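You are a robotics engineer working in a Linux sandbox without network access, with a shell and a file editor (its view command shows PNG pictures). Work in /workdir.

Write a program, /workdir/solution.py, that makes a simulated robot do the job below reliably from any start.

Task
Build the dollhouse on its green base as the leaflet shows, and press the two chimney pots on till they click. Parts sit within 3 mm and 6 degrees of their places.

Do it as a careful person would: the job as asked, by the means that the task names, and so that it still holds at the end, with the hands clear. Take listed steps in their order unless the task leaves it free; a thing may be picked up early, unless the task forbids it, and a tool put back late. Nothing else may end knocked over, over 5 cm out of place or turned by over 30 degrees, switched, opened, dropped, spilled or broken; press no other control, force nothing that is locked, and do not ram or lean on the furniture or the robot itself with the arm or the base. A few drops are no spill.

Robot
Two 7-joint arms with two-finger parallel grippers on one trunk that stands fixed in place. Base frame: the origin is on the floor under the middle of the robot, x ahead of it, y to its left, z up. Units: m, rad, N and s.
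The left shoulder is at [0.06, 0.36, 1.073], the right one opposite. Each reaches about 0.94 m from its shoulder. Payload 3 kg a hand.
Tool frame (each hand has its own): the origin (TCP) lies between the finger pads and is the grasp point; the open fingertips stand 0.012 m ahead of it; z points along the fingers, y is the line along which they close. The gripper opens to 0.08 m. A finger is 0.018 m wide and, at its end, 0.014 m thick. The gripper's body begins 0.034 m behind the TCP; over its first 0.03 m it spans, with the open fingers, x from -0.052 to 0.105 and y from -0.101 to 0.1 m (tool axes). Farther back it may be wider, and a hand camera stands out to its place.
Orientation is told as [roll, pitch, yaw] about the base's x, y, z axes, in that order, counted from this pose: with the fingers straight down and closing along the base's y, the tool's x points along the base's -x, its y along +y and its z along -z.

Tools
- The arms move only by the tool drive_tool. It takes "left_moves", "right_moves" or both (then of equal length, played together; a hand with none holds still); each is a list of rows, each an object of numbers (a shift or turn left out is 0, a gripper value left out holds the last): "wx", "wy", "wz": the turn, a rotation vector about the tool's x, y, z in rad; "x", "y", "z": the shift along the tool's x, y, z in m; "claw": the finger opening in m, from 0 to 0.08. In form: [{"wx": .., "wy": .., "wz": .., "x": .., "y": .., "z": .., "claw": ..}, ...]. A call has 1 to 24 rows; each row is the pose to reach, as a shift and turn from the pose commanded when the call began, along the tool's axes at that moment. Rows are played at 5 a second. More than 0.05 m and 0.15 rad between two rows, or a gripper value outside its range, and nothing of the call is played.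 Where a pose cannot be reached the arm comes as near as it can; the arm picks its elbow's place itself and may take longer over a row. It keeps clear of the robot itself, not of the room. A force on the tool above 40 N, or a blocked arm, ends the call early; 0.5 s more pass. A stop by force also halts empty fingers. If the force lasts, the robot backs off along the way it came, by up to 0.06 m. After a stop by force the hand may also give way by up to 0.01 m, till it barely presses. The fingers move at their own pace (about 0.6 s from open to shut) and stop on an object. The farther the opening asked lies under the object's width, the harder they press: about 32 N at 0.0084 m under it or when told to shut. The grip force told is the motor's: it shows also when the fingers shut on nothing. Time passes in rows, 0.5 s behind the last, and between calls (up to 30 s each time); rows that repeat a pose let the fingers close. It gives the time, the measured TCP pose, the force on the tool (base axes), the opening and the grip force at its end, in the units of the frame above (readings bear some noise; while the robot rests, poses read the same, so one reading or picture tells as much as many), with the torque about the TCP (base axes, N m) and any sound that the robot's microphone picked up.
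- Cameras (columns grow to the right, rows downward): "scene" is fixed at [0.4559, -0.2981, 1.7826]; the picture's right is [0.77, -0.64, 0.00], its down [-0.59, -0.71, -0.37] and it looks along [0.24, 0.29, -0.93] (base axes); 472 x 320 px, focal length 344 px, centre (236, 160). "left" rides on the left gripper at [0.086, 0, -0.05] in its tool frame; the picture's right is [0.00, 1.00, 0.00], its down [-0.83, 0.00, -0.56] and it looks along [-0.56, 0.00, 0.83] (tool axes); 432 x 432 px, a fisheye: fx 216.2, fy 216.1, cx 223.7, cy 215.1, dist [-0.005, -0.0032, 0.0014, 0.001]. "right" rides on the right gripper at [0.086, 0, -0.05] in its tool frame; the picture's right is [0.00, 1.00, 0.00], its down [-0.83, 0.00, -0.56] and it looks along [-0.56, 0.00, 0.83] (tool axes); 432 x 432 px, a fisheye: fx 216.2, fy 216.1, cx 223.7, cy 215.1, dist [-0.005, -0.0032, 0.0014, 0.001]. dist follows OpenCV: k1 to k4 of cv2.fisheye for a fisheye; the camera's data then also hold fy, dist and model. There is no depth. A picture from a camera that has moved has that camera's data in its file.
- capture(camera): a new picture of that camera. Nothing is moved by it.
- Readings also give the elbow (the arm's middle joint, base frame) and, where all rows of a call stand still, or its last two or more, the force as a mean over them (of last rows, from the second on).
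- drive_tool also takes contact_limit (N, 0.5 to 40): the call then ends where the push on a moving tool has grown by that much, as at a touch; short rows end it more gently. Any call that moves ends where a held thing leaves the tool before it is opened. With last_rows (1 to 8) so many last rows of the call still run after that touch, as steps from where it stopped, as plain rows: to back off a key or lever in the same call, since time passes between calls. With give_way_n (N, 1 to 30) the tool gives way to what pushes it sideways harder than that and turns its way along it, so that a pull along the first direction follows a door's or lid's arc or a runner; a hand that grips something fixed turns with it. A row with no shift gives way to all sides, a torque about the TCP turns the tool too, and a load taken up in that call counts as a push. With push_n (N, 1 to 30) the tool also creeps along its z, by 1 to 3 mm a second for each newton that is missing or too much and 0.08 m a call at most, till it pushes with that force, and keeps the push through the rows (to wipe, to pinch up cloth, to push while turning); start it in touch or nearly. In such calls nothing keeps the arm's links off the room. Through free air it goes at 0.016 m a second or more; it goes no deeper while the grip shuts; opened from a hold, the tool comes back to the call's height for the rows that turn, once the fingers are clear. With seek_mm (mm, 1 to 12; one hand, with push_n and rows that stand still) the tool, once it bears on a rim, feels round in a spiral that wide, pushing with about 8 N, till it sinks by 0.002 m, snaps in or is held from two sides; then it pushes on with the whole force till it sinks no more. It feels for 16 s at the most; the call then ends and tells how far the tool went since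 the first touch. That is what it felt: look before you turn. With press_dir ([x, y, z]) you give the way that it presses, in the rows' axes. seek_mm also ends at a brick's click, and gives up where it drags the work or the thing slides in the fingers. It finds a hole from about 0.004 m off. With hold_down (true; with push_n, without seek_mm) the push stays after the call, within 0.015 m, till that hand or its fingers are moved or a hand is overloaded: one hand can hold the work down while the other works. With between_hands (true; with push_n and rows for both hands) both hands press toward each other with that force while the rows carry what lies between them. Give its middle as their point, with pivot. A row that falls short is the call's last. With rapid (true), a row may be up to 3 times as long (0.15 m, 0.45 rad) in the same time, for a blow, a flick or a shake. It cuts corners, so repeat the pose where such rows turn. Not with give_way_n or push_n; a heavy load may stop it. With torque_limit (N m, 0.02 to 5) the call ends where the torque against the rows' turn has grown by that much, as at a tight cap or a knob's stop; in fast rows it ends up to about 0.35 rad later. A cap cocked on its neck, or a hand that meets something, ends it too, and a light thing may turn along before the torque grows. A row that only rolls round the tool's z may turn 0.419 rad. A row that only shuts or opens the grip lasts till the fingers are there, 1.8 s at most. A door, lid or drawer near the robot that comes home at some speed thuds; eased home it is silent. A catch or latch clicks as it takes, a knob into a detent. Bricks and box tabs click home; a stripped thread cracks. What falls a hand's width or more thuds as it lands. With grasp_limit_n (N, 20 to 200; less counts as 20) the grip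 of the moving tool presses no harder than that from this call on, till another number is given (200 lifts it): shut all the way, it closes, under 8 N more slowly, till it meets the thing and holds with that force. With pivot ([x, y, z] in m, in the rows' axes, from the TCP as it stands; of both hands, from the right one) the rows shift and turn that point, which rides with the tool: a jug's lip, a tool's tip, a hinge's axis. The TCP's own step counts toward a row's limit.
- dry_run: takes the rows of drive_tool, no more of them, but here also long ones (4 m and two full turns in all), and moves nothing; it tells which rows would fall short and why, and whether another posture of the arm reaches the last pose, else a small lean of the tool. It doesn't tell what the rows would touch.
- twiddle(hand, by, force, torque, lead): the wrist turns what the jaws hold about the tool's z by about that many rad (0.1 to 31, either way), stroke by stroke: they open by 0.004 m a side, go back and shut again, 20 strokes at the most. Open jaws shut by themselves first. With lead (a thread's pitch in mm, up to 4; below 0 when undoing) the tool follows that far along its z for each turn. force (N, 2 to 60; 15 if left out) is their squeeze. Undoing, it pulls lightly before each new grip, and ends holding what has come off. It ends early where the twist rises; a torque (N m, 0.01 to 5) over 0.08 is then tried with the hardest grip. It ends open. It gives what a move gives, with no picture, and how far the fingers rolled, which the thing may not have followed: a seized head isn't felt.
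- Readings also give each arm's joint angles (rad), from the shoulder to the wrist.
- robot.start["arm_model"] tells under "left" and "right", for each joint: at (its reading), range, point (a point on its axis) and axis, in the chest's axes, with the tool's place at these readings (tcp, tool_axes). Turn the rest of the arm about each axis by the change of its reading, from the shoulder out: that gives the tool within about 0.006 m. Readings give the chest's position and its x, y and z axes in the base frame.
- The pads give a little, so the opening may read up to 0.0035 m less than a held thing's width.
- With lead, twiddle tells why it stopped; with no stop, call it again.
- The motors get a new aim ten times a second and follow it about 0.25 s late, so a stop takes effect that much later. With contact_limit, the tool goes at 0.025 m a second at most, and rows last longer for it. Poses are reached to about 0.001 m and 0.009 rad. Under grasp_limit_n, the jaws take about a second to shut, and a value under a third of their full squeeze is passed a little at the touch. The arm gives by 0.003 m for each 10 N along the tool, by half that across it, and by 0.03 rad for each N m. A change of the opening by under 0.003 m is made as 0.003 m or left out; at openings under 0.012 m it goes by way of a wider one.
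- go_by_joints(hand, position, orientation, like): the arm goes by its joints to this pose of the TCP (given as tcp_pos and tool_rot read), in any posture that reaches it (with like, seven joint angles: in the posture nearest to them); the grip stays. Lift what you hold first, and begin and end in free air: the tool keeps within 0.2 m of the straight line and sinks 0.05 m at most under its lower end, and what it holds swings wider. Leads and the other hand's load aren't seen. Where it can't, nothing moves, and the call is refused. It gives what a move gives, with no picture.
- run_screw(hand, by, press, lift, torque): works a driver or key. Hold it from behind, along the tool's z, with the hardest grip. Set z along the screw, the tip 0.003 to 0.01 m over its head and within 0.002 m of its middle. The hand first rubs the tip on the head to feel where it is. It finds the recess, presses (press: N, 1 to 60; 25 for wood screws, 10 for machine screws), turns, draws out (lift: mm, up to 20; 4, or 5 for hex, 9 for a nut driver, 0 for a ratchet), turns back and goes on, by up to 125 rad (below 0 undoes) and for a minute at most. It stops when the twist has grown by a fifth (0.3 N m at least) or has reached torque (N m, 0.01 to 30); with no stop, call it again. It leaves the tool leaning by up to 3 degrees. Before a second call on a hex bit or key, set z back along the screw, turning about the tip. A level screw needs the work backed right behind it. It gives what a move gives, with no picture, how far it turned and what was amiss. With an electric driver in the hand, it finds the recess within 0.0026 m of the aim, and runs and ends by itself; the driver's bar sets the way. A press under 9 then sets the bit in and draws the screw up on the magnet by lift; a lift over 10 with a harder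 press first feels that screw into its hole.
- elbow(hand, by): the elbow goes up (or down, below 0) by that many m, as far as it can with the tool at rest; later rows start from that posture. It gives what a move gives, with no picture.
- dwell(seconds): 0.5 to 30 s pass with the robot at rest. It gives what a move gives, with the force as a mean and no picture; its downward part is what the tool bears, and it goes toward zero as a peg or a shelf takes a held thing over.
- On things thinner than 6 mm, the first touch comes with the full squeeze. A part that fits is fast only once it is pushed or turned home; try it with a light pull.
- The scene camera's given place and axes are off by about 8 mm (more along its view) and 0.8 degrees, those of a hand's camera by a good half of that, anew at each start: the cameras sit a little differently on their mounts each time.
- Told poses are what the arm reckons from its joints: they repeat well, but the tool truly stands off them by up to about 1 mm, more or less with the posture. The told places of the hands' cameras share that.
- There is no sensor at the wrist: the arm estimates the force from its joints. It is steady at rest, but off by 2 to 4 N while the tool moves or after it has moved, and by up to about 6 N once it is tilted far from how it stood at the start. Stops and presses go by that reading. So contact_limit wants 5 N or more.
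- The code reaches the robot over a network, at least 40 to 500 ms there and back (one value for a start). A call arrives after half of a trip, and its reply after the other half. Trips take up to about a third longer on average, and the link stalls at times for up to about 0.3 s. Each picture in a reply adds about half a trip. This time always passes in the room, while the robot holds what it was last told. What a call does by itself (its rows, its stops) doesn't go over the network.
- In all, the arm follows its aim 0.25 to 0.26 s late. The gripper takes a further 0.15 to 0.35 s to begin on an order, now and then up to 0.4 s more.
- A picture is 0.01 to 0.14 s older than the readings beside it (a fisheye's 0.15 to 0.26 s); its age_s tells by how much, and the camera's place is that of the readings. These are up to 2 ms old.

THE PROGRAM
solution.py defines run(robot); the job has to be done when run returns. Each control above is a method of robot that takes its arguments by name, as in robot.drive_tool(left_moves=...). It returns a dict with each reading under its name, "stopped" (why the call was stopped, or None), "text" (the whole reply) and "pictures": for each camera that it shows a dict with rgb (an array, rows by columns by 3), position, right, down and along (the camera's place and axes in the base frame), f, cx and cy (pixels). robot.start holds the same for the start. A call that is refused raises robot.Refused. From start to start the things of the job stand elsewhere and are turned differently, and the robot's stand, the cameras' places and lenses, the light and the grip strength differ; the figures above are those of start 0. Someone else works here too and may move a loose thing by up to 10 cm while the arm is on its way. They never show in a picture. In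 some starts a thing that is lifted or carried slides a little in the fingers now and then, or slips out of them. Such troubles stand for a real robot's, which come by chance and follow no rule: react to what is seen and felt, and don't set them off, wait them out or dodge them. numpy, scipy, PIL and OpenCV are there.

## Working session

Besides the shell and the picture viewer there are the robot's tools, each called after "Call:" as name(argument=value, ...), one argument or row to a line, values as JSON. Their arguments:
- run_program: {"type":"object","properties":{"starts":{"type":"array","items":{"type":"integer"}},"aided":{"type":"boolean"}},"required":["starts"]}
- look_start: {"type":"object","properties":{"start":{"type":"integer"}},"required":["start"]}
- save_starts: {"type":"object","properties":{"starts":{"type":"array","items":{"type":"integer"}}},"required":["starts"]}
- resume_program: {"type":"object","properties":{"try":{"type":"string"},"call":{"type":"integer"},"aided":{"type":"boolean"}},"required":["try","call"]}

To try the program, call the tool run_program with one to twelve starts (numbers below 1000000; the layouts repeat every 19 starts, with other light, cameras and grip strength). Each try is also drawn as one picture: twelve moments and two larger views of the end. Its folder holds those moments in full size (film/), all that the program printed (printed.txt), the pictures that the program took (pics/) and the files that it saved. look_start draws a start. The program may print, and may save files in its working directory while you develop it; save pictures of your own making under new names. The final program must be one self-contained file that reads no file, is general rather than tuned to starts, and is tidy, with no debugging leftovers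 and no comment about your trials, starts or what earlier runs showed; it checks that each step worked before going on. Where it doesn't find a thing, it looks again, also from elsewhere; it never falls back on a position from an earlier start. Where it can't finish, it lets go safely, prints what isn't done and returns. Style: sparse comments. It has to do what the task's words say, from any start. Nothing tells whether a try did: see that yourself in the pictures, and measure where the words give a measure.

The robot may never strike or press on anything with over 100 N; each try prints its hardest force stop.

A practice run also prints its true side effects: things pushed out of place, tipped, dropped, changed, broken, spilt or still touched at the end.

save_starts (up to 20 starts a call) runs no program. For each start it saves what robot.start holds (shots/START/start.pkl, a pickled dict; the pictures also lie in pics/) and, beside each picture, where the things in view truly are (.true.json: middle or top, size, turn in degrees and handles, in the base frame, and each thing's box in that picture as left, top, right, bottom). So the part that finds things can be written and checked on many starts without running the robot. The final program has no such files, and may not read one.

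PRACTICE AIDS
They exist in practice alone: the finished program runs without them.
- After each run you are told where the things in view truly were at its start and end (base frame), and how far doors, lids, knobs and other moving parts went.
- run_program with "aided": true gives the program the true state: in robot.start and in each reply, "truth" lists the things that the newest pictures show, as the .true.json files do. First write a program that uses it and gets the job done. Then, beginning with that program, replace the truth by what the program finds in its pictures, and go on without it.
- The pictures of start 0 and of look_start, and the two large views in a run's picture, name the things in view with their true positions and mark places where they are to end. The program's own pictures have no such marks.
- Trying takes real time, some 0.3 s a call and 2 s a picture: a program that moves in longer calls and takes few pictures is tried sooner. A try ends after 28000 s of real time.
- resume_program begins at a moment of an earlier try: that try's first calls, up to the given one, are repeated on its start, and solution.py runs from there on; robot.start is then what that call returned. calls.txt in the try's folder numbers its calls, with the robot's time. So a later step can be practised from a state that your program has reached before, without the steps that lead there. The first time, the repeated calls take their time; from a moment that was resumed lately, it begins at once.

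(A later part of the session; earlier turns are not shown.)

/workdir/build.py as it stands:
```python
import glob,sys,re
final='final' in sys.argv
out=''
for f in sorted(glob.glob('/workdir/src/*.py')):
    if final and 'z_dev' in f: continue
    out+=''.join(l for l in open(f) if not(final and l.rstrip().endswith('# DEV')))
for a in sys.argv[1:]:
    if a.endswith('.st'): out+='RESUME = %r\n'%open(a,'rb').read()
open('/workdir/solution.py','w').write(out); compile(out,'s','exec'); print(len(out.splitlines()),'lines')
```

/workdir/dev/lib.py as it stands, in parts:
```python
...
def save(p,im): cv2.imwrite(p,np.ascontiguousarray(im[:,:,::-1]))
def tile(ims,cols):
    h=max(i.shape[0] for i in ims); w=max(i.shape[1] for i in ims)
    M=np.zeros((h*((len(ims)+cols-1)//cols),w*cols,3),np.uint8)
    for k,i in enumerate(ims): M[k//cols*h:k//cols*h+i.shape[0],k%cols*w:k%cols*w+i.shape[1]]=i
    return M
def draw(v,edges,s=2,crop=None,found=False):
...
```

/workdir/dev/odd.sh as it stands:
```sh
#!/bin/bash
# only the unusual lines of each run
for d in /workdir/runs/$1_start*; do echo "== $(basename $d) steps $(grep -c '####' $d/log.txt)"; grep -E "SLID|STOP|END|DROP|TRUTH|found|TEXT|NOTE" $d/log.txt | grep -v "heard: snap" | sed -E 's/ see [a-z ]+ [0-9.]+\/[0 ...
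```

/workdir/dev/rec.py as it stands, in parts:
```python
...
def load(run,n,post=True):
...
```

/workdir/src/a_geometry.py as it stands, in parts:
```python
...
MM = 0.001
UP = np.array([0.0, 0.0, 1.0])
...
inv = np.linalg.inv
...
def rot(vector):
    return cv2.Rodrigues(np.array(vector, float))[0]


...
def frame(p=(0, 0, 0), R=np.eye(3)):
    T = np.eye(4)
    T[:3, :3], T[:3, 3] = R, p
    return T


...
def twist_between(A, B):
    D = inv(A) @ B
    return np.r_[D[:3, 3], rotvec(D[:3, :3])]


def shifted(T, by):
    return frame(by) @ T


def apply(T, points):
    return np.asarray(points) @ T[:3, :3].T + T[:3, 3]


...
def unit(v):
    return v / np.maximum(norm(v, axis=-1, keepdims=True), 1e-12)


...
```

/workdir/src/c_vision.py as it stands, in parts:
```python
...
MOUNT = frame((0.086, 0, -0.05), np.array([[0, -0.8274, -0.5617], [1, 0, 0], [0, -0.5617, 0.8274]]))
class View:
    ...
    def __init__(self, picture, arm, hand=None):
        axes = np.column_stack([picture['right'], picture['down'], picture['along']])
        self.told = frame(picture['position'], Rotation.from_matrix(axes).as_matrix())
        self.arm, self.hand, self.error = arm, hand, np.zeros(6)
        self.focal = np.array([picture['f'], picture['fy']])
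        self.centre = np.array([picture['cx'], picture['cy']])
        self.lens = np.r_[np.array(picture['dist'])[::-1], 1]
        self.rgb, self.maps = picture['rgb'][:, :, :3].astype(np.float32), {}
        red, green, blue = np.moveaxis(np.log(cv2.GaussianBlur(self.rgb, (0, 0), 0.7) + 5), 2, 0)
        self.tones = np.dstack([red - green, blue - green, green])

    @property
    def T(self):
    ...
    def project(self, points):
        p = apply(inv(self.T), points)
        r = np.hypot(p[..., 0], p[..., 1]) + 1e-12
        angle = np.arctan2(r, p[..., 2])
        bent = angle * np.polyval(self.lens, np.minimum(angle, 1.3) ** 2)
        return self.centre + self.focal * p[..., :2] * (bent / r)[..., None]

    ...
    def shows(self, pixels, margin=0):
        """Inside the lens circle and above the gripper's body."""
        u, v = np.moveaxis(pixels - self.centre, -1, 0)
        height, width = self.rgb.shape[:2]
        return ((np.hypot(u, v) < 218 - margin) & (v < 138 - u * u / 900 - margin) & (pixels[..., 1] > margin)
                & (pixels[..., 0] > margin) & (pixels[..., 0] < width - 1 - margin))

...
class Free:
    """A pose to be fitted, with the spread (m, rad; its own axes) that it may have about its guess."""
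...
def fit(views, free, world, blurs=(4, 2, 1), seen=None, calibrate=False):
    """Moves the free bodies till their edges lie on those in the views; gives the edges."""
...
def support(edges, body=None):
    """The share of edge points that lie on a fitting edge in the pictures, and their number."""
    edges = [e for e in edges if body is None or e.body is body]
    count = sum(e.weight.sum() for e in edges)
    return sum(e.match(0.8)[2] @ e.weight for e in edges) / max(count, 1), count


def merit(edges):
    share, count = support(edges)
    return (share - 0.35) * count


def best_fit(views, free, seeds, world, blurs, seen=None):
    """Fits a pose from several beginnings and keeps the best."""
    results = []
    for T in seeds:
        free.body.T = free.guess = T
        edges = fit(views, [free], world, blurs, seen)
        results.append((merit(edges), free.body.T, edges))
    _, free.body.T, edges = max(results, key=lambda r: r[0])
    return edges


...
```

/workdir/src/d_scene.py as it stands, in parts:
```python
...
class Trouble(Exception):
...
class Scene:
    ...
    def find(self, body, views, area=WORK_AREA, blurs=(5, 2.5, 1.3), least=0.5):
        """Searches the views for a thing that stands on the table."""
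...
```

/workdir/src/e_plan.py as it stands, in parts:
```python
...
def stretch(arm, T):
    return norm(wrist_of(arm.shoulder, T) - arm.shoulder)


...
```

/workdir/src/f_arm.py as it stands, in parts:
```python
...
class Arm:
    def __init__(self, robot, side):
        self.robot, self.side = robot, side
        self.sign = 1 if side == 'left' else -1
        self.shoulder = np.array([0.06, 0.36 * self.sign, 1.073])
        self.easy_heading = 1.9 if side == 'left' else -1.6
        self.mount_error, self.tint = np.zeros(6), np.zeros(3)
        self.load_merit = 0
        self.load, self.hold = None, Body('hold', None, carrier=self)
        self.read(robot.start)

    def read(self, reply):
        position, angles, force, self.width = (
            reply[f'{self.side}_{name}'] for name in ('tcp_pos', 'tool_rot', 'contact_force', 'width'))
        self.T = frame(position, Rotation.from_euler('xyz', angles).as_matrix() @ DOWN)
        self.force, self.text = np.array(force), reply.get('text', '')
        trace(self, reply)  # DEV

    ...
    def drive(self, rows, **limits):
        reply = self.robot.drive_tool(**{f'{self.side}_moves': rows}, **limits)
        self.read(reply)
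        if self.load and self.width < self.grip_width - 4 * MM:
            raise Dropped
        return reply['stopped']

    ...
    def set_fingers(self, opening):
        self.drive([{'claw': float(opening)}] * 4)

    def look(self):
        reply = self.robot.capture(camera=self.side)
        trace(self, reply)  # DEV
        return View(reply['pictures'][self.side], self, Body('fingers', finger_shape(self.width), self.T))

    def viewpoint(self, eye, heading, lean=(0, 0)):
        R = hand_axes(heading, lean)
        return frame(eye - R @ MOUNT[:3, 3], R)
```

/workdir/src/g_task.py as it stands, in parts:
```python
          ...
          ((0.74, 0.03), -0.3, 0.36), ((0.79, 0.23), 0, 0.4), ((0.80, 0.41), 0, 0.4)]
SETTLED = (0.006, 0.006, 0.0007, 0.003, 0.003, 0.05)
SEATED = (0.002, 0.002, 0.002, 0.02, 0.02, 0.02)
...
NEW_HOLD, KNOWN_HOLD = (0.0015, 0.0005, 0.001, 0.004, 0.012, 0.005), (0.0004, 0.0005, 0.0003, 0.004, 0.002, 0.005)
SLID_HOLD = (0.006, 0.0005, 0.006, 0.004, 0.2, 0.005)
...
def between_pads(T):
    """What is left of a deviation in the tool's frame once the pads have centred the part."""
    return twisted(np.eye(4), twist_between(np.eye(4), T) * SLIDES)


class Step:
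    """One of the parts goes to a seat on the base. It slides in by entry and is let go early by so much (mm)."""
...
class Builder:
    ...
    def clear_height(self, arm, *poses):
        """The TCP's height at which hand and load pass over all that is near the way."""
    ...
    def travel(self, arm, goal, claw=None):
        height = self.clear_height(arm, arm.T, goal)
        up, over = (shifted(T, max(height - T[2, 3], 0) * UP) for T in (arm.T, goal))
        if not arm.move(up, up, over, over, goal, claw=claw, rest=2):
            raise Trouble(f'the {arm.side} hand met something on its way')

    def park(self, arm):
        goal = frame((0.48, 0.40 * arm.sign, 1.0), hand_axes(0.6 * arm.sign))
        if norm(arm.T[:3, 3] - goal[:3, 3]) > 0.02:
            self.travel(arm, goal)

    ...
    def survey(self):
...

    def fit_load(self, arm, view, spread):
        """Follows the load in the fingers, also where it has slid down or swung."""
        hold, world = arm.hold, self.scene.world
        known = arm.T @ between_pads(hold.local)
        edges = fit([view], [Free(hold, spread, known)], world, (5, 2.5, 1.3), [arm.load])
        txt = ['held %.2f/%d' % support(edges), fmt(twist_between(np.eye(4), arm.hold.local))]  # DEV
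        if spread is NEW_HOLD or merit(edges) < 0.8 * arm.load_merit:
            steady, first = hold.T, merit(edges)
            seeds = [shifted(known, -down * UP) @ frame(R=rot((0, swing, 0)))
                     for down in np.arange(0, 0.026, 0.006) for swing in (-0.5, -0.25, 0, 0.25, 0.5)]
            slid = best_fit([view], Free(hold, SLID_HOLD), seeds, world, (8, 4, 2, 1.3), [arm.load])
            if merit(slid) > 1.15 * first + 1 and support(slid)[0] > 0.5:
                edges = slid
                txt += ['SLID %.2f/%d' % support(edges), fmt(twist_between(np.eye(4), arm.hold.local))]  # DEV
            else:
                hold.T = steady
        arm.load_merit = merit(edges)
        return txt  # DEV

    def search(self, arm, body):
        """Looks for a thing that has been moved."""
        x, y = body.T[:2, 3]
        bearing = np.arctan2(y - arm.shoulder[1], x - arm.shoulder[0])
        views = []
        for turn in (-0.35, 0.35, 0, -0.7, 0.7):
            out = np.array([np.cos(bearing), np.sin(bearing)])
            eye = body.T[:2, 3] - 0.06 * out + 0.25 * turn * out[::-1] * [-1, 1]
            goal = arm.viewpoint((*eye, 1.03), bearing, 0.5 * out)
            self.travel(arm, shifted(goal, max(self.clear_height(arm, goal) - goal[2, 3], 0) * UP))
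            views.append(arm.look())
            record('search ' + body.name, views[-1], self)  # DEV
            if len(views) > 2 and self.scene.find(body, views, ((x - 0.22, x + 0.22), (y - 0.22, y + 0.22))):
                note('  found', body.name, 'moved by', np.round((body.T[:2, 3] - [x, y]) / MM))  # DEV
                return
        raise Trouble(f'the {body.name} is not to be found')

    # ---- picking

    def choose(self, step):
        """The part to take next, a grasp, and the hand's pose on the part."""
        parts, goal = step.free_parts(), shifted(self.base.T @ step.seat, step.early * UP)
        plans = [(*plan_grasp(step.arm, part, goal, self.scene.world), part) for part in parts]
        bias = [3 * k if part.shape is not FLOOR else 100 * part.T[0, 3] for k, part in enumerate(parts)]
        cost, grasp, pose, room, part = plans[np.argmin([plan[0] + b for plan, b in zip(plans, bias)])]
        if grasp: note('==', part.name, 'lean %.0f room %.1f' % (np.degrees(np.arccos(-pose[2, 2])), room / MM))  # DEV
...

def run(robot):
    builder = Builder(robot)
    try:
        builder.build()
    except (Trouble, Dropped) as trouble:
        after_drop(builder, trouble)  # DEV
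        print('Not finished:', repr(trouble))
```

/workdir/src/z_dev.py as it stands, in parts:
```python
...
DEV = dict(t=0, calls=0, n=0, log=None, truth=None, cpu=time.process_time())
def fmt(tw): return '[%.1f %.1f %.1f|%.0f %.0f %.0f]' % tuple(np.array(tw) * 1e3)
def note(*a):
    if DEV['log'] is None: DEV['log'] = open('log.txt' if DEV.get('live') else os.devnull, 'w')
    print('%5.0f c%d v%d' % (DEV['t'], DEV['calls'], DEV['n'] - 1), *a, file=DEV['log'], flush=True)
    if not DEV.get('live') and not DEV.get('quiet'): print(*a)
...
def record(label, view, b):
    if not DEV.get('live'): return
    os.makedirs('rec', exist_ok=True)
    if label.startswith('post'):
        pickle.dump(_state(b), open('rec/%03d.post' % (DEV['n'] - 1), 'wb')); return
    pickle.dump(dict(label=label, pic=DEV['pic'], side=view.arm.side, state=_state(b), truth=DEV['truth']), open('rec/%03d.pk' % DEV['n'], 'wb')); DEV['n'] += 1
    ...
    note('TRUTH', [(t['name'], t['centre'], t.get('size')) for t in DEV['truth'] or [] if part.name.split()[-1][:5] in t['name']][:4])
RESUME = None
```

```bash
cd /workdir && python - <<'E'
p='src/c_vision.py'; s=open(p).read()
s=s.replace("""        self.tones = np.dstack([red - green, blue - green, green])
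""","""        self.tones = np.dstack([red - green, blue - green, green])
        self.palm_row = self.project(apply(self.told @ inv(MOUNT), (0.022, 0, -0.034)))[1] - self.centre[1]
""")
s=s.replace("(v < 138 - u * u / 900 - margin)","(v < self.palm_row - u * u / 750 - margin / 2)")
s=s.replace('''def merit(edges):
    share, count = support(edges)
    return (share - 0.35) * count


def best_fit(views, free, seeds, world, blurs, seen=None):
    """Fits a pose from several beginnings and keeps the best."""
    results = []
    for T in seeds:
        free.body.T = free.guess = T
        edges = fit(views, [free], world, blurs, seen)
        results.append((merit(edges), free.body.T, edges))
    _, free.body.T, edges = max(results, key=lambda r: r[0])
    return edges
''','''def best_fit(views, free, seeds, world, blurs, seen=None):
    """Fits a pose from several beginnings and keeps the best; gives its share of matched edges."""
    results = []
    for T in seeds:
        free.body.T = free.guess = T
        results.append((*support(fit(views, [free], world, blurs, seen)), free.body.T))
    usual = np.median([count for _, count, _ in results]) + 1
    share, _, free.body.T = max(results, key=lambda r: r[0] * min(r[1] / usual, 1) ** 0.5)
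    return share
''')
open(p,'w').write(s)
p='src/g_task.py'; s=open(p).read()
a=s.index("    def fit_load("); b=s.index("    # ---- picking")
s=s[:a]+'''    def fit_load(self, arm, view, spread):
        """Follows the load in the fingers, also where it has slid down or swung."""
        hold, world = arm.hold, self.scene.world
        known = arm.T @ between_pads(hold.local)
        share, _ = support(fit([view], [Free(hold, spread, known)], world, (5, 2.5, 1.3), [arm.load]))
        txt = ['held %.2f/%d' % (share, _), fmt(twist_between(np.eye(4), arm.hold.local))]  # DEV
        if share < (0.66 if spread is NEW_HOLD else 0.5):
            steady = hold.T
            seeds = [shifted(known, -down * UP) @ frame(R=rot((0, swing, 0)))
                     for down in np.arange(0, 0.026, 0.006) for swing in (0, -0.25, 0.25, -0.5, 0.5)]
            if best_fit([view], Free(hold, SLID_HOLD), seeds, world, (8, 4, 2, 1.3), [arm.load]) < share + 0.11:
                hold.T = steady
            else: txt += ['SLID %.2f/%d' % support(fit([view], [Free(hold, SLID_HOLD)], world, (1.3,), [arm.load])), fmt(twist_between(np.eye(4), arm.hold.local))]  # DEV
        return txt  # DEV

    def look_around(self, arm, spot, offsets):
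        """Pictures of a spot on the table from above, set off along and across the arm."""
        out = unit(spot - arm.shoulder[:2])
        views = []
        for along, across in offsets:
            eye = spot + along * out + across * out[::-1] * [-1, 1]
            goal = arm.viewpoint((*eye, 0.98), np.arctan2(out[1], out[0]), (0.55 - 1.5 * min(along, 0)) * out)
            goal = shifted(goal, max(self.clear_height(arm, goal) - goal[2, 3], 0) * UP)
            while stretch(arm, goal) > 0.69:
                goal = shifted(goal, np.r_[-0.01 * out, 0])
            self.travel(arm, goal)
            views.append(arm.look())
            record('around', views[-1], self)  # DEV
        return views

    def search(self, arm, body):
        """Looks for a thing that has been moved."""
        x, y = spot = body.T[:2, 3]
        views = []
        for offsets in AROUND:
            views += self.look_around(arm, spot, offsets)
            if self.scene.find(body, views, ((x - 0.22, x + 0.22), (y - 0.22, y + 0.22))):
                note('  found', body.name, 'moved by', np.round((body.T[:2, 3] - [x, y]) / MM))  # DEV
                return
        raise Trouble(f'the {body.name} is not to be found')

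'''+s[b:]
s=s.replace("SETTLED = ","AROUND = [((0.05, 0), (0, 0.11), (-0.12, 0), (0, -0.11)), ((0.1, -0.16), (-0.1, -0.16), (-0.1, 0.16), (0.1, 0.16))]\nSETTLED = ")
s=s.replace("def run(robot):\n    builder = Builder(robot)\n","def run(robot):\n    builder = Builder(robot)\n    if TEST: return TEST(builder)  # DEV\n")
open(p,'w').write(s)
p='src/f_arm.py'; s=open(p).read()
s=s.replace("        self.load_merit = 0\n","")
open(p,'w').write(s)
p='src/z_dev.py'; s=open(p).read()
s=s.replace("RESUME = None","RESUME = TEST = None")
open(p,'w').write(s)
p='build.py'; s=open(p).read()
s=s.replace("    if a.endswith('.st')","    if a.endswith('.py'): out+=open(a).read()\n    if a.endswith('.st')")
open(p,'w').write(s)
E
cat > dev/test_drops.py <<'E'
def TEST(b):
    rng = np.random.default_rng(int(abs(b.left.robot.start['pictures']['left']['f']) * 1e4) % 100000)
    b.survey(); S = b.scene; L, R = b.left, b.right
    pick = lambda *a: a[rng.integers(len(a))]
    jobs = [(R, S.stairs), (R, pick(*S.pots)), (R, pick(S.roof, *S.floors)),
            (L, pick(S.door, *S.windows)), (L, pick(S.side_walls[0], S.side_walls[1], S.inner_walls[0])), (L, S.door_wall)]
    for arm, part in jobs:
        try:
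            b.park(L if arm is R else R)
            step = Step(arm, [part], (0, 0, 0)); step.seat = inv(b.base.T) @ part.T
            b.pick(step); home = shifted(part.T, -0.025 * UP); spot = arm.T[:2, 3]
            h = rng.uniform(0.0, 0.04); arm.load = None; w = arm.width
            up = arm.T[:3, :3].T @ UP
            arm.drive([dict(zip('xyz', (up * z).tolist()), claw=float(c)) for z, c in ((h, 0), (h + 0.03, min(w + 0.005, 0.08)), (h + 0.06, min(w + 0.005, 0.08)), (h + 0.09, min(w + 0.005, 0.08)))])
            part.carrier, part.local = None, home; S.world.remove(part); arm.set_fingers(0.08)
            b.look_around(arm, spot, AROUND[0])
            note('DROP', (S.loose + S.riders).index(part), part.name, 'h %.0f' % (h * 1e3), 'home', apply(home, part.shape.middle).round(3))
        except Trouble as t: note('END', t)
    b.park(L)
E
python build.py dev/test_drops.py; python - <<'E'
import pickle
d=pickle.load(open('/workdir/shots/0/start.pkl','rb'))
m=d['arm_model']
print(m['left'].keys() if isinstance(m['left'],dict) else type(m['left']))
print(m['left']); print([ (j['range']) for j in m['right']['joints']] if 'joints' in m['right'] else '')
E
```

```text
1266 lines
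dict_keys(['at', 'range', 'point', 'axis', 'slides', 'tcp', 'tool_axes'])
{'at': [0.16179, 0.03054, 0.09495, 2.26893, -0.00454, 0.84055, 0.25761], 'range': [[-2.86234, 2.86234], [-1.72788, 1.72788], [-2.86234, 2.86234], [0.10472, 3.03687], [-2.86234, 2.86234], [-0.57596, 3.12414], [-3.64774, 2.07694]], 'point': [[0.06, 0.36, 0.0], [0.06, 0.36, 0.0], [0.0695, 0.3584, 0.3159], [0.1493, 0.3375, 0.3133], [0.4794, 0.2503, 0.1192], [0.4794, 0.2503, 0.1192], [0.5646, 0.2277, 0.0124]], 'axis': [[0.0, 0.0, -1.0], [0.1611, 0.9869, 0.0], [-0.0302, 0.0049, -0.9995], [0.2539, 0.9672, -0.0029], [-0.7212, 0.1913, 0.6658], [0.2568, 0.9665, 0.0005], [-0.0016, 0.0, 1.0]], 'slides': [False, False, False, False, False, False, False], 'tcp': [0.5648, 0.2277, -0.0876], 'tool_axes': [[-1.0, 0.0021, -0.0016], [0.0021, 1.0, 0.0], [0.0016, 0.0, -1.0]]}
```

Call:
run_program(
  starts=[300,301,302,303,304,305],
  aided=true,
)

```text
start 300: the program ran to its end; ended at 322 s after 173 calls; force stops 0; side effects: none; picture: runs/020_start300/film.png
truly, at the start (base frame, m): house base middle [0.806, -0.026, 0.729], turned -83.0 degrees; staircase middle [0.865, -0.42, 0.764], turned -82.0 degrees; door wall middle [0.862, 0.302, 0.769], turned -92.0 degrees; toy door middle [0.804, 0.407, 0.756], turned -92.0 degrees; toy window middle [0.801, 0.339, 0.746], turned -92.0 degrees; side wall middle [0.623, 0.399, 0.769], turned 25.0 degrees; inner wall middle [0.639, 0.365, 0.769], turned 25.0 degrees; side wall middle [0.655, 0.331, 0.769], turned 25.0 degrees; house floor middle [0.634, -0.029, 0.742], turned -88.0 degrees; window wall middle [0.912, 0.3, 0.769], turned -92.0 degrees; toy window middle [0.798, 0.271, 0.746], turned -92.0 degrees; toy window middle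 [0.795, 0.203, 0.746], turned -92.0 degrees; side wall middle [0.671, 0.296, 0.769], turned 25.0 degrees; inner wall middle [0.687, 0.262, 0.769], turned 25.0 degrees; side wall middle [0.703, 0.227, 0.769], turned 25.0 degrees; house floor middle [0.834, -0.27, 0.742], turned -87.0 degrees
truly, at the end (base frame, m): house base middle [0.806, -0.026, 0.729], turned -83.0 degrees; staircase middle [0.864, -0.421, 0.764], turned -82.0 degrees; door wall middle [0.862, 0.302, 0.769], turned -93.0 degrees; toy door middle [0.734, 0.392, 0.727], turned -108.0 degrees; toy window middle [0.801, 0.339, 0.746], turned -92.0 degrees; side wall middle [0.623, 0.399, 0.769], turned 25.0 degrees; inner wall middle [0.639, 0.365, 0.769], turned 25.0 degrees; side wall middle [0.655, 0.331, 0.769], turned 25.0 degrees; house floor middle [0.634, -0.029, 0.742], turned -88.0 degrees; window wall middle [0.912, 0.3, 0.769], turned -92.0 degrees; toy window middle [0.798, 0.271, 0.746], turned -92.0 degrees; toy window middle [0.795, 0.203, 0.746], turned -92.0 degrees; side wall middle [0.671, 0.296, 0.769], turned 25.0 degrees; inner wall middle [0.687, 0.262, 0.769], turned 25.0 degrees; side wall middle [0.703, 0.227, 0.769], turned 26.0 degrees; house floor middle [0.834, -0.27, 0.742], turned -87.0 degrees

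start 301: the program ran to its end; ended at 365 s after 175 calls; force stops 0; side effects: house door on the floor; picture: runs/020_start301/film.png
truly, at the start (base frame, m): house base middle [0.828, 0.007, 0.729], turned -92.0 degrees; staircase middle [0.88, -0.465, 0.764], turned -80.0 degrees; door wall middle [0.835, 0.292, 0.769], turned -96.0 degrees; toy door middle [0.783, 0.4, 0.756], turned -96.0 degrees; toy window middle [0.776, 0.332, 0.746], turned -96.0 degrees; side wall middle [0.648, 0.387, 0.769], turned 0.0 degrees; inner wall middle [0.648, 0.349, 0.769], turned 0.0 degrees; side wall middle [0.648, 0.311, 0.769], turned 0.0 degrees; house floor middle [0.683, -0.036, 0.742], turned -90.0 degrees; window wall middle [0.884, 0.287, 0.769], turned -96.0 degrees; toy window middle [0.769, 0.264, 0.746], turned -96.0 degrees; toy window middle [0.762, 0.197, 0.746], turned -96.0 degrees; side wall middle [0.647, 0.273, 0.769], turned 0.0 degrees; inner wall middle [0.647, 0.235, 0.769], turned 0.0 degrees; side wall middle [0.647, 0.197, 0.769], turned 0.0 degrees; house floor middle [0.811, -0.262, 0.742], turned -98.0 degrees
truly, at the end (base frame, m): house base middle [0.828, 0.007, 0.729], turned -92.0 degrees; staircase middle [0.878, -0.466, 0.764], turned -81.0 degrees; door wall middle [0.835, 0.292, 0.769], turned -96.0 degrees; toy door middle [0.933, 1.031, 0.007], turned -135.0 degrees; toy window middle [0.776, 0.332, 0.746], turned -96.0 degrees; side wall middle [0.648, 0.387, 0.769], turned 0.0 degrees; inner wall middle [0.648, 0.349, 0.769], turned 0.0 degrees; side wall middle [0.648, 0.311, 0.769], turned 0.0 degrees; house floor middle [0.683, -0.036, 0.742], turned -90.0 degrees; window wall middle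 [0.884, 0.287, 0.769], turned -96.0 degrees; toy window middle [0.769, 0.264, 0.746], turned -96.0 degrees; toy window middle [0.762, 0.197, 0.746], turned -96.0 degrees; side wall middle [0.647, 0.273, 0.769], turned 0.0 degrees; inner wall middle [0.647, 0.235, 0.769], turned 0.0 degrees; side wall middle [0.647, 0.197, 0.769], turned 0.0 degrees; house floor middle [0.811, -0.262, 0.742], turned -98.0 degrees

start 302: the program ran to its end; ended at 339 s after 174 calls; force stops 0; side effects: none; picture: runs/020_start302/film.png
truly, at the start (base frame, m): house base middle [0.813, -0.033, 0.729], turned -86.0 degrees; staircase middle [0.842, -0.424, 0.764], turned -103.0 degrees; door wall middle [0.84, 0.301, 0.769], turned -90.0 degrees; toy door middle [0.777, 0.403, 0.756], turned -90.0 degrees; toy window middle [0.777, 0.335, 0.746], turned -90.0 degrees; side wall middle [0.644, 0.418, 0.769], turned -4.0 degrees; inner wall middle [0.642, 0.38, 0.769], turned -4.0 degrees; side wall middle [0.639, 0.342, 0.769], turned -4.0 degrees; house floor middle [0.633, 0.066, 0.742], turned -70.0 degrees; window wall middle [0.89, 0.301, 0.769], turned -90.0 degrees; toy window middle [0.777, 0.267, 0.746], turned -90.0 degrees; toy window middle [0.778, 0.199, 0.746], turned -90.0 degrees; side wall middle [0.637, 0.304, 0.769], turned -4.0 degrees; inner wall middle [0.634, 0.266, 0.769], turned -4.0 degrees; side wall middle [0.632, 0.228, 0.769], turned -4.0 degrees; house floor middle [0.814, -0.27, 0.742], turned -93.0 degrees
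truly, at the end (base frame, m): house base middle [0.813, -0.033, 0.729], turned -86.0 degrees; staircase middle [0.838, -0.382, 0.757], turned -87.0 degrees; door wall middle [0.841, 0.303, 0.777], turned -90.0 degrees; toy door middle [0.778, 0.403, 0.756], turned -90.0 degrees; toy window middle [0.777, 0.335, 0.746], turned -90.0 degrees; side wall middle [0.644, 0.418, 0.769], turned -4.0 degrees; inner wall middle [0.642, 0.38, 0.769], turned -4.0 degrees; side wall middle [0.639, 0.342, 0.769], turned -4.0 degrees; house floor middle [0.633, 0.066, 0.742], turned -70.0 degrees; window wall middle [0.89, 0.301, 0.769], turned -90.0 degrees; toy window middle [0.777, 0.267, 0.746], turned -90.0 degrees; toy window middle [0.778, 0.199, 0.746], turned -90.0 degrees; side wall middle [0.637, 0.304, 0.769], turned -4.0 degrees; inner wall middle [0.634, 0.266, 0.769], turned -4.0 degrees; side wall middle [0.627, 0.226, 0.773], turned -8.0 degrees; house floor middle [0.813, -0.27, 0.742], turned -92.0 degrees

start 303: the program ran to its end; ended at 248 s after 118 calls; force stops 0; side effects: house door on the floor; picture: runs/020_start303/film.png
truly, at the start (base frame, m): house base middle [0.822, -0.02, 0.729], turned -77.0 degrees; staircase middle [0.835, -0.459, 0.764], turned -82.0 degrees; door wall middle [0.855, 0.285, 0.769], turned -74.0 degrees; toy door middle [0.766, 0.365, 0.756], turned -74.0 degrees; toy window middle [0.785, 0.3, 0.746], turned -74.0 degrees; side wall middle [0.644, 0.424, 0.769], turned -4.0 degrees; inner wall middle [0.641, 0.386, 0.769], turned -4.0 degrees; side wall middle [0.639, 0.348, 0.769], turned -4.0 degrees; house floor middle [0.645, -0.018, 0.742], turned -79.0 degrees; window wall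 middle [0.903, 0.3, 0.769], turned -74.0 degrees; toy window middle [0.804, 0.235, 0.746], turned -74.0 degrees; toy window middle [0.823, 0.17, 0.746], turned -74.0 degrees; side wall middle [0.637, 0.31, 0.769], turned -4.0 degrees; inner wall middle [0.634, 0.273, 0.769], turned -4.0 degrees; side wall middle [0.632, 0.235, 0.769], turned -4.0 degrees; house floor middle [0.835, -0.265, 0.742], turned -84.0 degrees
truly, at the end (base frame, m): house base middle [0.822, -0.02, 0.729], turned -77.0 degrees; staircase middle [0.833, -0.461, 0.764], turned -82.0 degrees; door wall middle [0.847, 0.284, 0.769], turned -74.0 degrees; toy door middle [0.634, 0.995, 0.032], turned -77.0 degrees; toy window middle [0.785, 0.301, 0.746], turned -74.0 degrees; side wall middle [0.644, 0.424, 0.769], turned -4.0 degrees; inner wall middle [0.641, 0.386, 0.769], turned -4.0 degrees; side wall middle [0.639, 0.348, 0.769], turned -4.0 degrees; house floor middle [0.645, -0.018, 0.742], turned -79.0 degrees; window wall middle [0.903, 0.3, 0.769], turned -74.0 degrees; toy window middle [0.804, 0.235, 0.746], turned -74.0 degrees; toy window middle [0.823, 0.17, 0.746], turned -74.0 degrees; side wall middle [0.636, 0.311, 0.769], turned -4.0 degrees; inner wall middle [0.634, 0.273, 0.769], turned -4.0 degrees; side wall middle [0.631, 0.234, 0.769], turned -4.0 degrees; house floor middle [0.835, -0.267, 0.742], turned -89.0 degrees

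start 304: the program ran to its end; ended at 261 s after 133 calls; force stops 0; side effects: house door on the floor; picture: runs/020_start304/film.png
truly, at the start (base frame, m): house base middle [0.821, -0.037, 0.729], turned -92.0 degrees; staircase middle [0.894, -0.455, 0.764], turned -87.0 degrees; door wall middle [0.845, 0.292, 0.769], turned -92.0 degrees; toy door middle [0.786, 0.396, 0.756], turned -92.0 degrees; toy window middle [0.784, 0.328, 0.746], turned -92.0 degrees; side wall middle [0.638, 0.399, 0.769], turned 4.0 degrees; inner wall middle [0.64, 0.361, 0.769], turned 4.0 degrees; side wall middle [0.643, 0.323, 0.769], turned 4.0 degrees; house floor middle [0.66, -0.05, 0.742], turned -95.0 degrees; window wall middle [0.895, 0.291, 0.769], turned -92.0 degrees; toy window middle [0.781, 0.261, 0.746], turned -92.0 degrees; toy window middle [0.779, 0.193, 0.746], turned -92.0 degrees; side wall middle [0.645, 0.285, 0.769], turned 4.0 degrees; inner wall middle [0.648, 0.247, 0.769], turned 4.0 degrees; side wall middle [0.65, 0.209, 0.769], turned 4.0 degrees; house floor middle [0.817, -0.265, 0.742], turned -90.0 degrees
truly, at the end (base frame, m): house base middle [0.821, -0.037, 0.729], turned -92.0 degrees; staircase middle [0.893, -0.453, 0.764], turned -87.0 degrees; door wall middle [0.846, 0.291, 0.769], turned -92.0 degrees; toy window middle [0.784, 0.328, 0.746], turned -92.0 degrees; side wall middle [0.638, 0.398, 0.769], turned 4.0 degrees; inner wall middle [0.64, 0.36, 0.769], turned 4.0 degrees; side wall middle [0.643, 0.323, 0.769], turned 4.0 degrees; house floor middle [0.66, -0.05, 0.742], turned -95.0 degrees; window wall middle [0.895, 0.29, 0.769], turned -92.0 degrees; toy window middle [0.781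, 0.26, 0.746], turned -92.0 degrees; toy window middle [0.779, 0.192, 0.746], turned -92.0 degrees; side wall middle [0.645, 0.285, 0.769], turned 4.0 degrees; inner wall middle [0.648, 0.247, 0.769], turned 4.0 degrees; side wall middle [0.65, 0.209, 0.769], turned 3.0 degrees; house floor middle [0.814, -0.244, 0.742], turned -92.0 degrees; house roof middle [0.659, -0.28, 0.767], turned -88.0 degrees

start 305: the program ran to its end; ended at 329 s after 197 calls; force stops 0; side effects: house door on the floor; picture: runs/020_start305/film.png
truly, at the start (base frame, m): house base middle [0.813, -0.012, 0.729], turned -87.0 degrees; staircase middle [0.891, -0.451, 0.764], turned -126.0 degrees; door wall middle [0.825, 0.273, 0.769], turned -86.0 degrees; toy door middle [0.755, 0.37, 0.756], turned -86.0 degrees; toy window middle [0.759, 0.302, 0.746], turned -86.0 degrees; side wall middle [0.619, 0.43, 0.769], turned 3.0 degrees; inner wall middle [0.621, 0.392, 0.769], turned 3.0 degrees; side wall middle [0.623, 0.354, 0.769], turned 3.0 degrees; house floor middle [0.625, -0.004, 0.742], turned -96.0 degrees; window wall middle [0.875, 0.277, 0.769], turned -86.0 degrees; toy window middle [0.764, 0.235, 0.746], turned -86.0 degrees; toy window middle [0.769, 0.167, 0.746], turned -86.0 degrees; side wall middle [0.625, 0.316, 0.769], turned 3.0 degrees; inner wall middle [0.627, 0.278, 0.769], turned 3.0 degrees; side wall middle [0.629, 0.24, 0.769], turned 3.0 degrees; house floor middle [0.83, -0.262, 0.742], turned -87.0 degrees
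truly, at the end (base frame, m): house base middle [0.813, -0.012, 0.729], turned -87.0 degrees; staircase middle [0.834, -0.478, 0.734], turned 4.0 degrees; door wall middle [0.796, 0.259, 0.757], turned -86.0 degrees; toy door middle [1.03, 1.045, 0.022], turned -115.0 degrees; toy window middle [0.759, 0.302, 0.746], turned -86.0 degrees; side wall middle [0.619, 0.43, 0.769], turned 3.0 degrees; inner wall middle [0.621, 0.392, 0.769], turned 3.0 degrees; side wall middle [0.623, 0.354, 0.769], turned 3.0 degrees; house floor middle [0.625, -0.004, 0.742], turned -96.0 degrees; window wall middle [0.875, 0.276, 0.769], turned -86.0 degrees; toy window middle [0.764, 0.234, 0.746], turned -86.0 degrees; toy window middle [0.769, 0.166, 0.746], turned -86.0 degrees; side wall middle [0.625, 0.316, 0.769], turned 3.0 degrees; inner wall middle [0.627, 0.278, 0.769], turned 3.0 degrees; side wall middle [0.629, 0.24, 0.769], turned 2.0 degrees; house floor middle [0.83, -0.262, 0.742], turned -87.0 degrees
```

```bash
cd /workdir && dev/odd.sh 020 110 14 | cut -c7-; cd dev; cat > drops.py <<'E'
from rec import *
import re
def cases(run):
    for l in open('/workdir/runs/%s/log.txt'%run):
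        m=re.search(r' v(\d+) DROP (\d+) (.*) h (\d+)',l)
        if m: yield int(m[1]),int(m[2]),m[3],int(m[4])
if __name__=='__main__':
    ims=[]
    for run in sys.argv[2:]:
        for k,idx,name,h in cases(run):
            b,arm,v=load(run,k-int(sys.argv[1])); p=(b.scene.loose+b.scene.riders)[idx]; c=v.project(apply(p.T,p.shape.middle)).astype(int); c=np.clip(c,75,357)
            v.name='%s %s'%(run[-3:],name); ims.append(draw(v,[],2,(c[0]-75,c[1]-65,c[0]+75,c[1]+65)))
    save('/workdir/v/a.png',tile(ims,6))
E
python drops.py 2 020_start30{0,1,2,3,4,5}
```

```text
_start300 steps 0
c46 v19 DROP 9 staircase h 10 home [ 0.864 -0.422  0.763]
c63 v25 DROP 7 chimney pot h 5 home [ 0.794 -0.435  0.732]
c118 v37 END the floor could not be picked up
c136 v43 DROP 12 door h 11 home [0.804 0.407 0.755]
c154 v49 DROP 16 side wall h 35 home [0.704 0.228 0.768]
c172 v55 DROP 10 door wall h 32 home [0.862 0.303 0.768]
_start301 steps 0
c46 v19 DROP 9 staircase h 10 home [ 0.88  -0.466  0.764]
c65 v25 DROP 7 chimney pot h 5 home [ 0.724 -0.447  0.732]
c120 v37 END the floor could not be picked up
c129 v39   TEXT heard: thud
c130 v39   TEXT heard: thud, thud
c138 v43 DROP 12 door h 11 home [0.782 0.401 0.755]
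c156 v49 DROP 16 side wall h 35 home [0.646 0.198 0.769]
c174 v55 DROP 10 door wall h 32 home [0.834 0.292 0.769]
_start302 steps 0
c46 v19 DROP 9 staircase h 10 home [ 0.841 -0.422  0.764]
c65 v25 DROP 7 chimney pot h 5 home [ 0.755 -0.447  0.732]
c119 v37 END the floor could not be picked up
c137 v43 DROP 12 door h 11 home [0.777 0.402 0.756]
c155 v49 DROP 16 side wall h 35 home [0.631 0.228 0.769]
c164 v51   TEXT heard: thud
c173 v55 DROP 10 door wall h 32 home [0.84  0.3   0.769]
_start303 steps 0
c46 v19 DROP 9 staircase h 10 home [ 0.835 -0.461  0.765]
c46 v19 END no grasp on the chimney pot is in reach
c63 v25 DROP 1 floor h 5 home [ 0.834 -0.265  0.743]
c73 v27   TEXT heard: thud, thud
c81 v31 DROP 12 door h 11 home [0.765 0.365 0.755]
c99 v37 DROP 16 side wall h 35 home [0.631 0.234 0.768]
c117 v43 DROP 10 door wall h 32 home [0.854 0.286 0.769]
_start304 steps 0
c46 v19 DROP 9 staircase h 10 home [ 0.894 -0.454  0.764]
c63 v25 DROP 7 chimney pot h 5 home [ 0.819 -0.484  0.732]
c80 v31 DROP 1 floor h 11 home [ 0.817 -0.264  0.742]
c89 v33   TEXT heard: thud
c98 v37 DROP 12 door h 35 home [0.786 0.396 0.755]
c115 v43 DROP 16 side wall h 32 home [0.65  0.208 0.768]
c132 v49 DROP 10 door wall h 15 home [0.845 0.292 0.768]
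_start305 steps 0
c46 v19 DROP 9 staircase h 10 home [ 0.89  -0.45   0.764]
c50 v20   STOP row 15 (right hand): touch [2.9 0.2 1.6]
c56 v21   STOP row 18 (right hand): touch [ 2.3 -1.9  1. ]
c62 v22   STOP row 17 (right hand): touch [ 1.5 -1.4  1. ]
c68 v23   STOP row 18 (right hand): touch [ 1.  -0.4  0.4]
c87 v29 DROP 7 chimney pot h 5 home [ 0.802 -0.467  0.732]
c142 v41 END the floor could not be picked up
c151 v43   TEXT heard: thud
c152 v43   TEXT heard: thud
c160 v47 DROP 12 door h 11 home [0.754 0.37  0.756]
c178 v53 DROP 16 side wall h 35 home [0.628 0.239 0.769]
c196 v59 DROP 10 door wall h 32 home [0.825 0.272 0.768]
```

View /workdir/v/a.png

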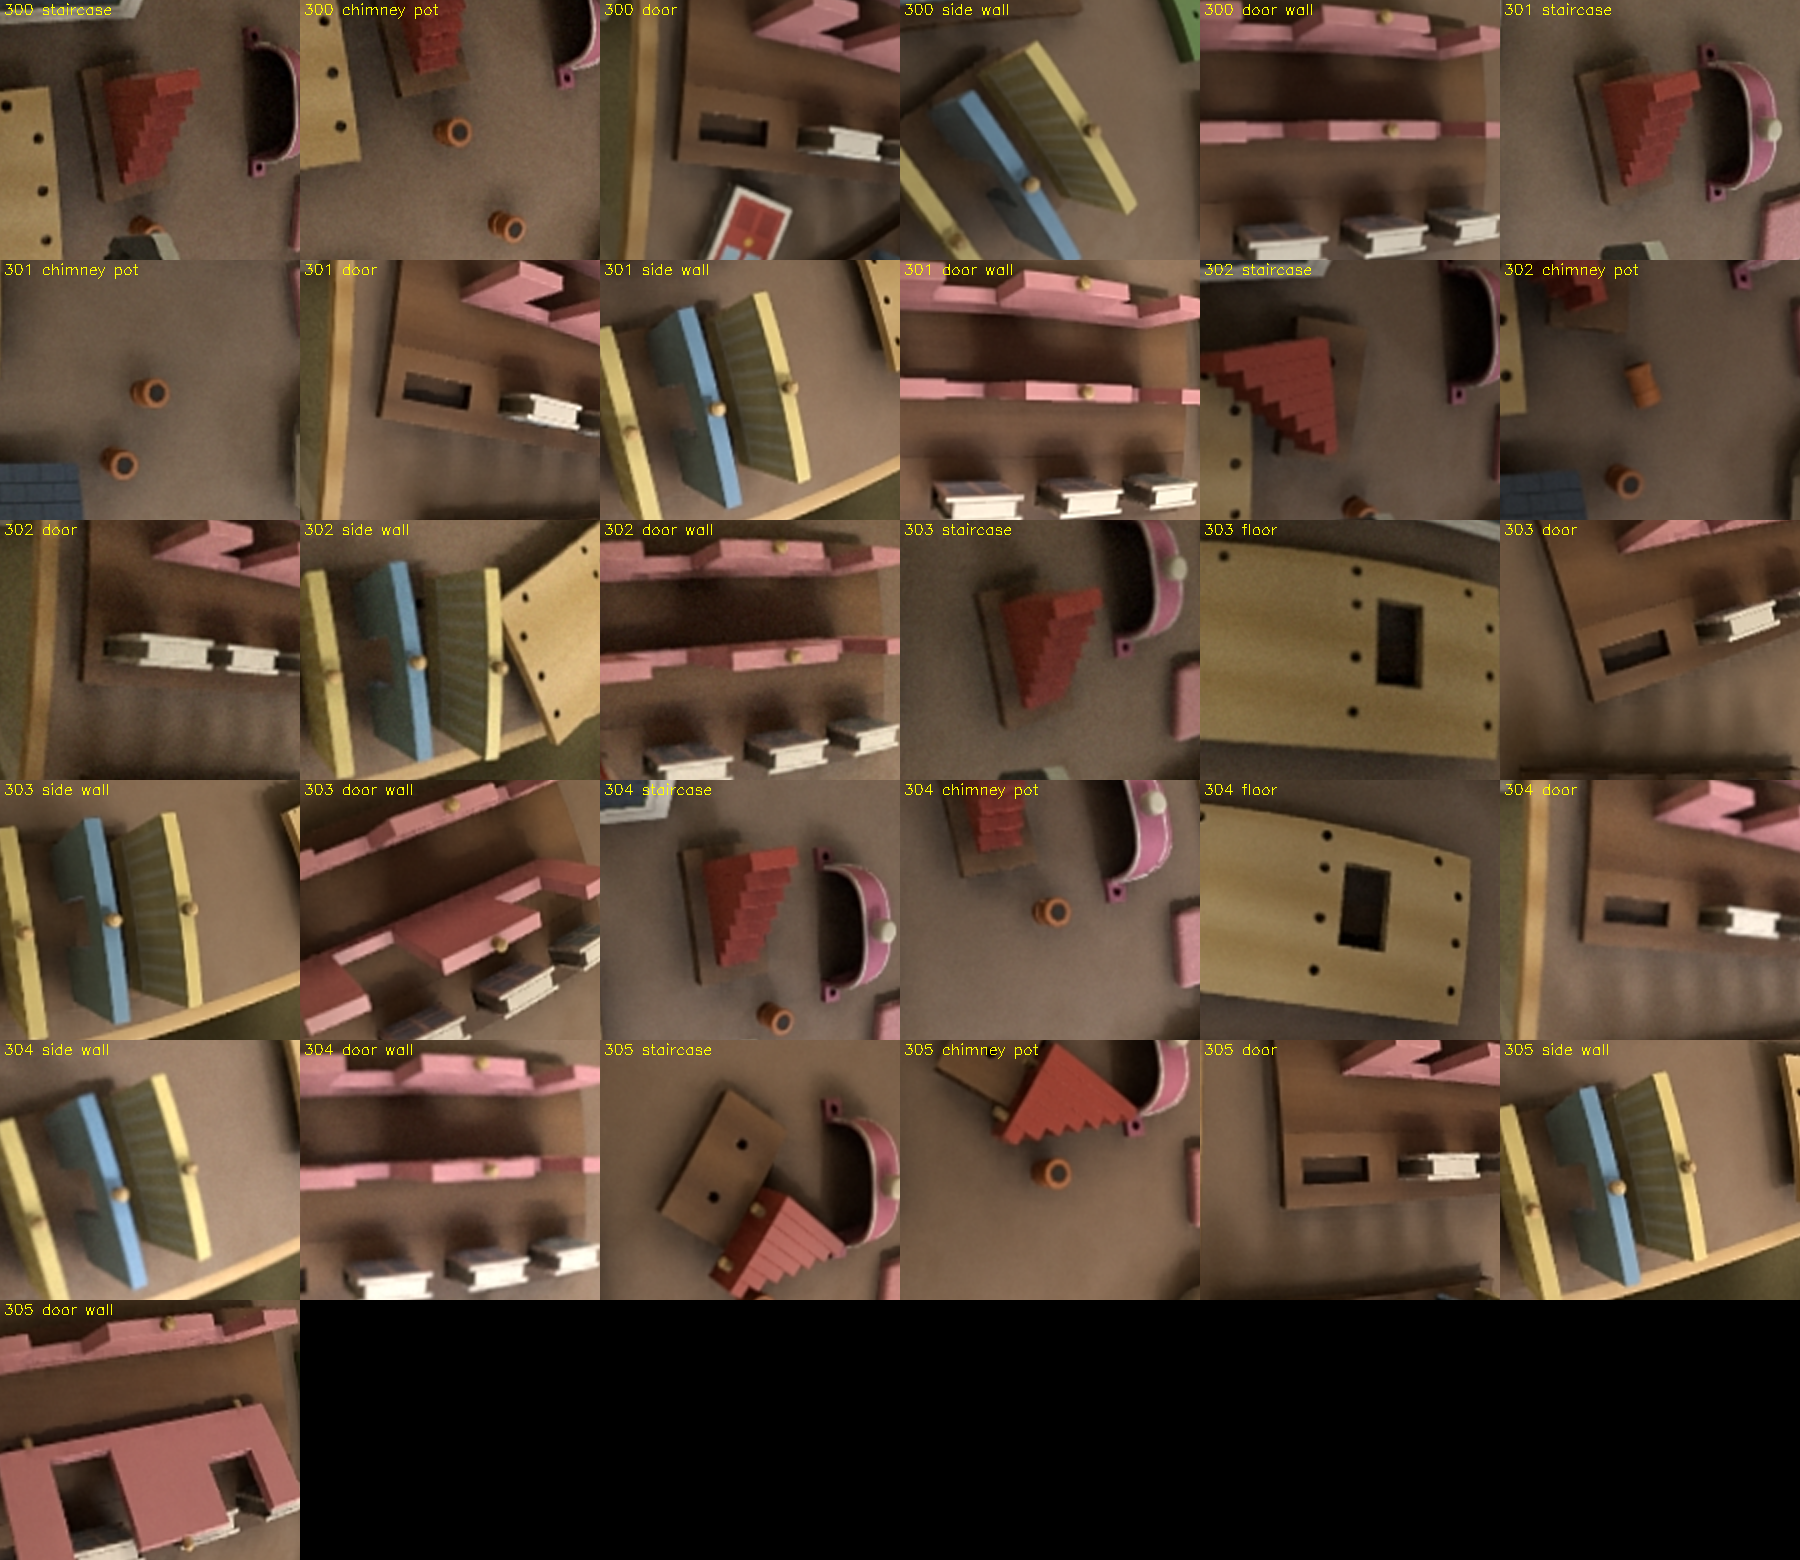

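```bash
cd /workdir && grep -E " v(2[5-9]) " runs/020_start300/log.txt | cut -c1-130 | head -9; grep "== floor" runs/020_start30*/log.txt | awk '{print $1,$7,$8,$9,$10}' | cut -c10- | uniq -w 8 | head; python dev/rec.py 020_start300 s2 c0,60,432,390 26 27
```

```text
  150 c63 v25 DROP 7 chimney pot h 5 home [ 0.794 -0.435  0.732]
  150 c63 v25 == floor lean 0 room 16.5
  152 c65 v26 see floor 0.85/158 [1.6 -0.5 0.3|-1 1 1]
  161 c70 v27 see floor 0.83/193 [-0.4 0.0 0.0|-0 1 -1]
  163 c71 v27   grip 0.0 [-71.4 -166.4 72.9|-294 -331 866]
  167 c73 v27 == floor lean 0 room 16.5
  168 c75 v28 see floor 0.83/186 [-0.3 0.0 -0.1|0 -0 -1]
  172 c79 v29 see floor 0.83/189 [0.3 0.1 0.0|0 0 1]
  174 c80 v29   grip 0.0 [-80.1 -157.4 91.7|-309 -330 827]
start300/log.txt: lean 0 room 16.5
start301/log.txt: lean 5 room 8.0
start302/log.txt: lean 10 room 4.2
start303/log.txt: lean 0 room 17.3
start304/log.txt: lean 0 room 7.3
start305/log.txt: lean 0 room 16.7
```

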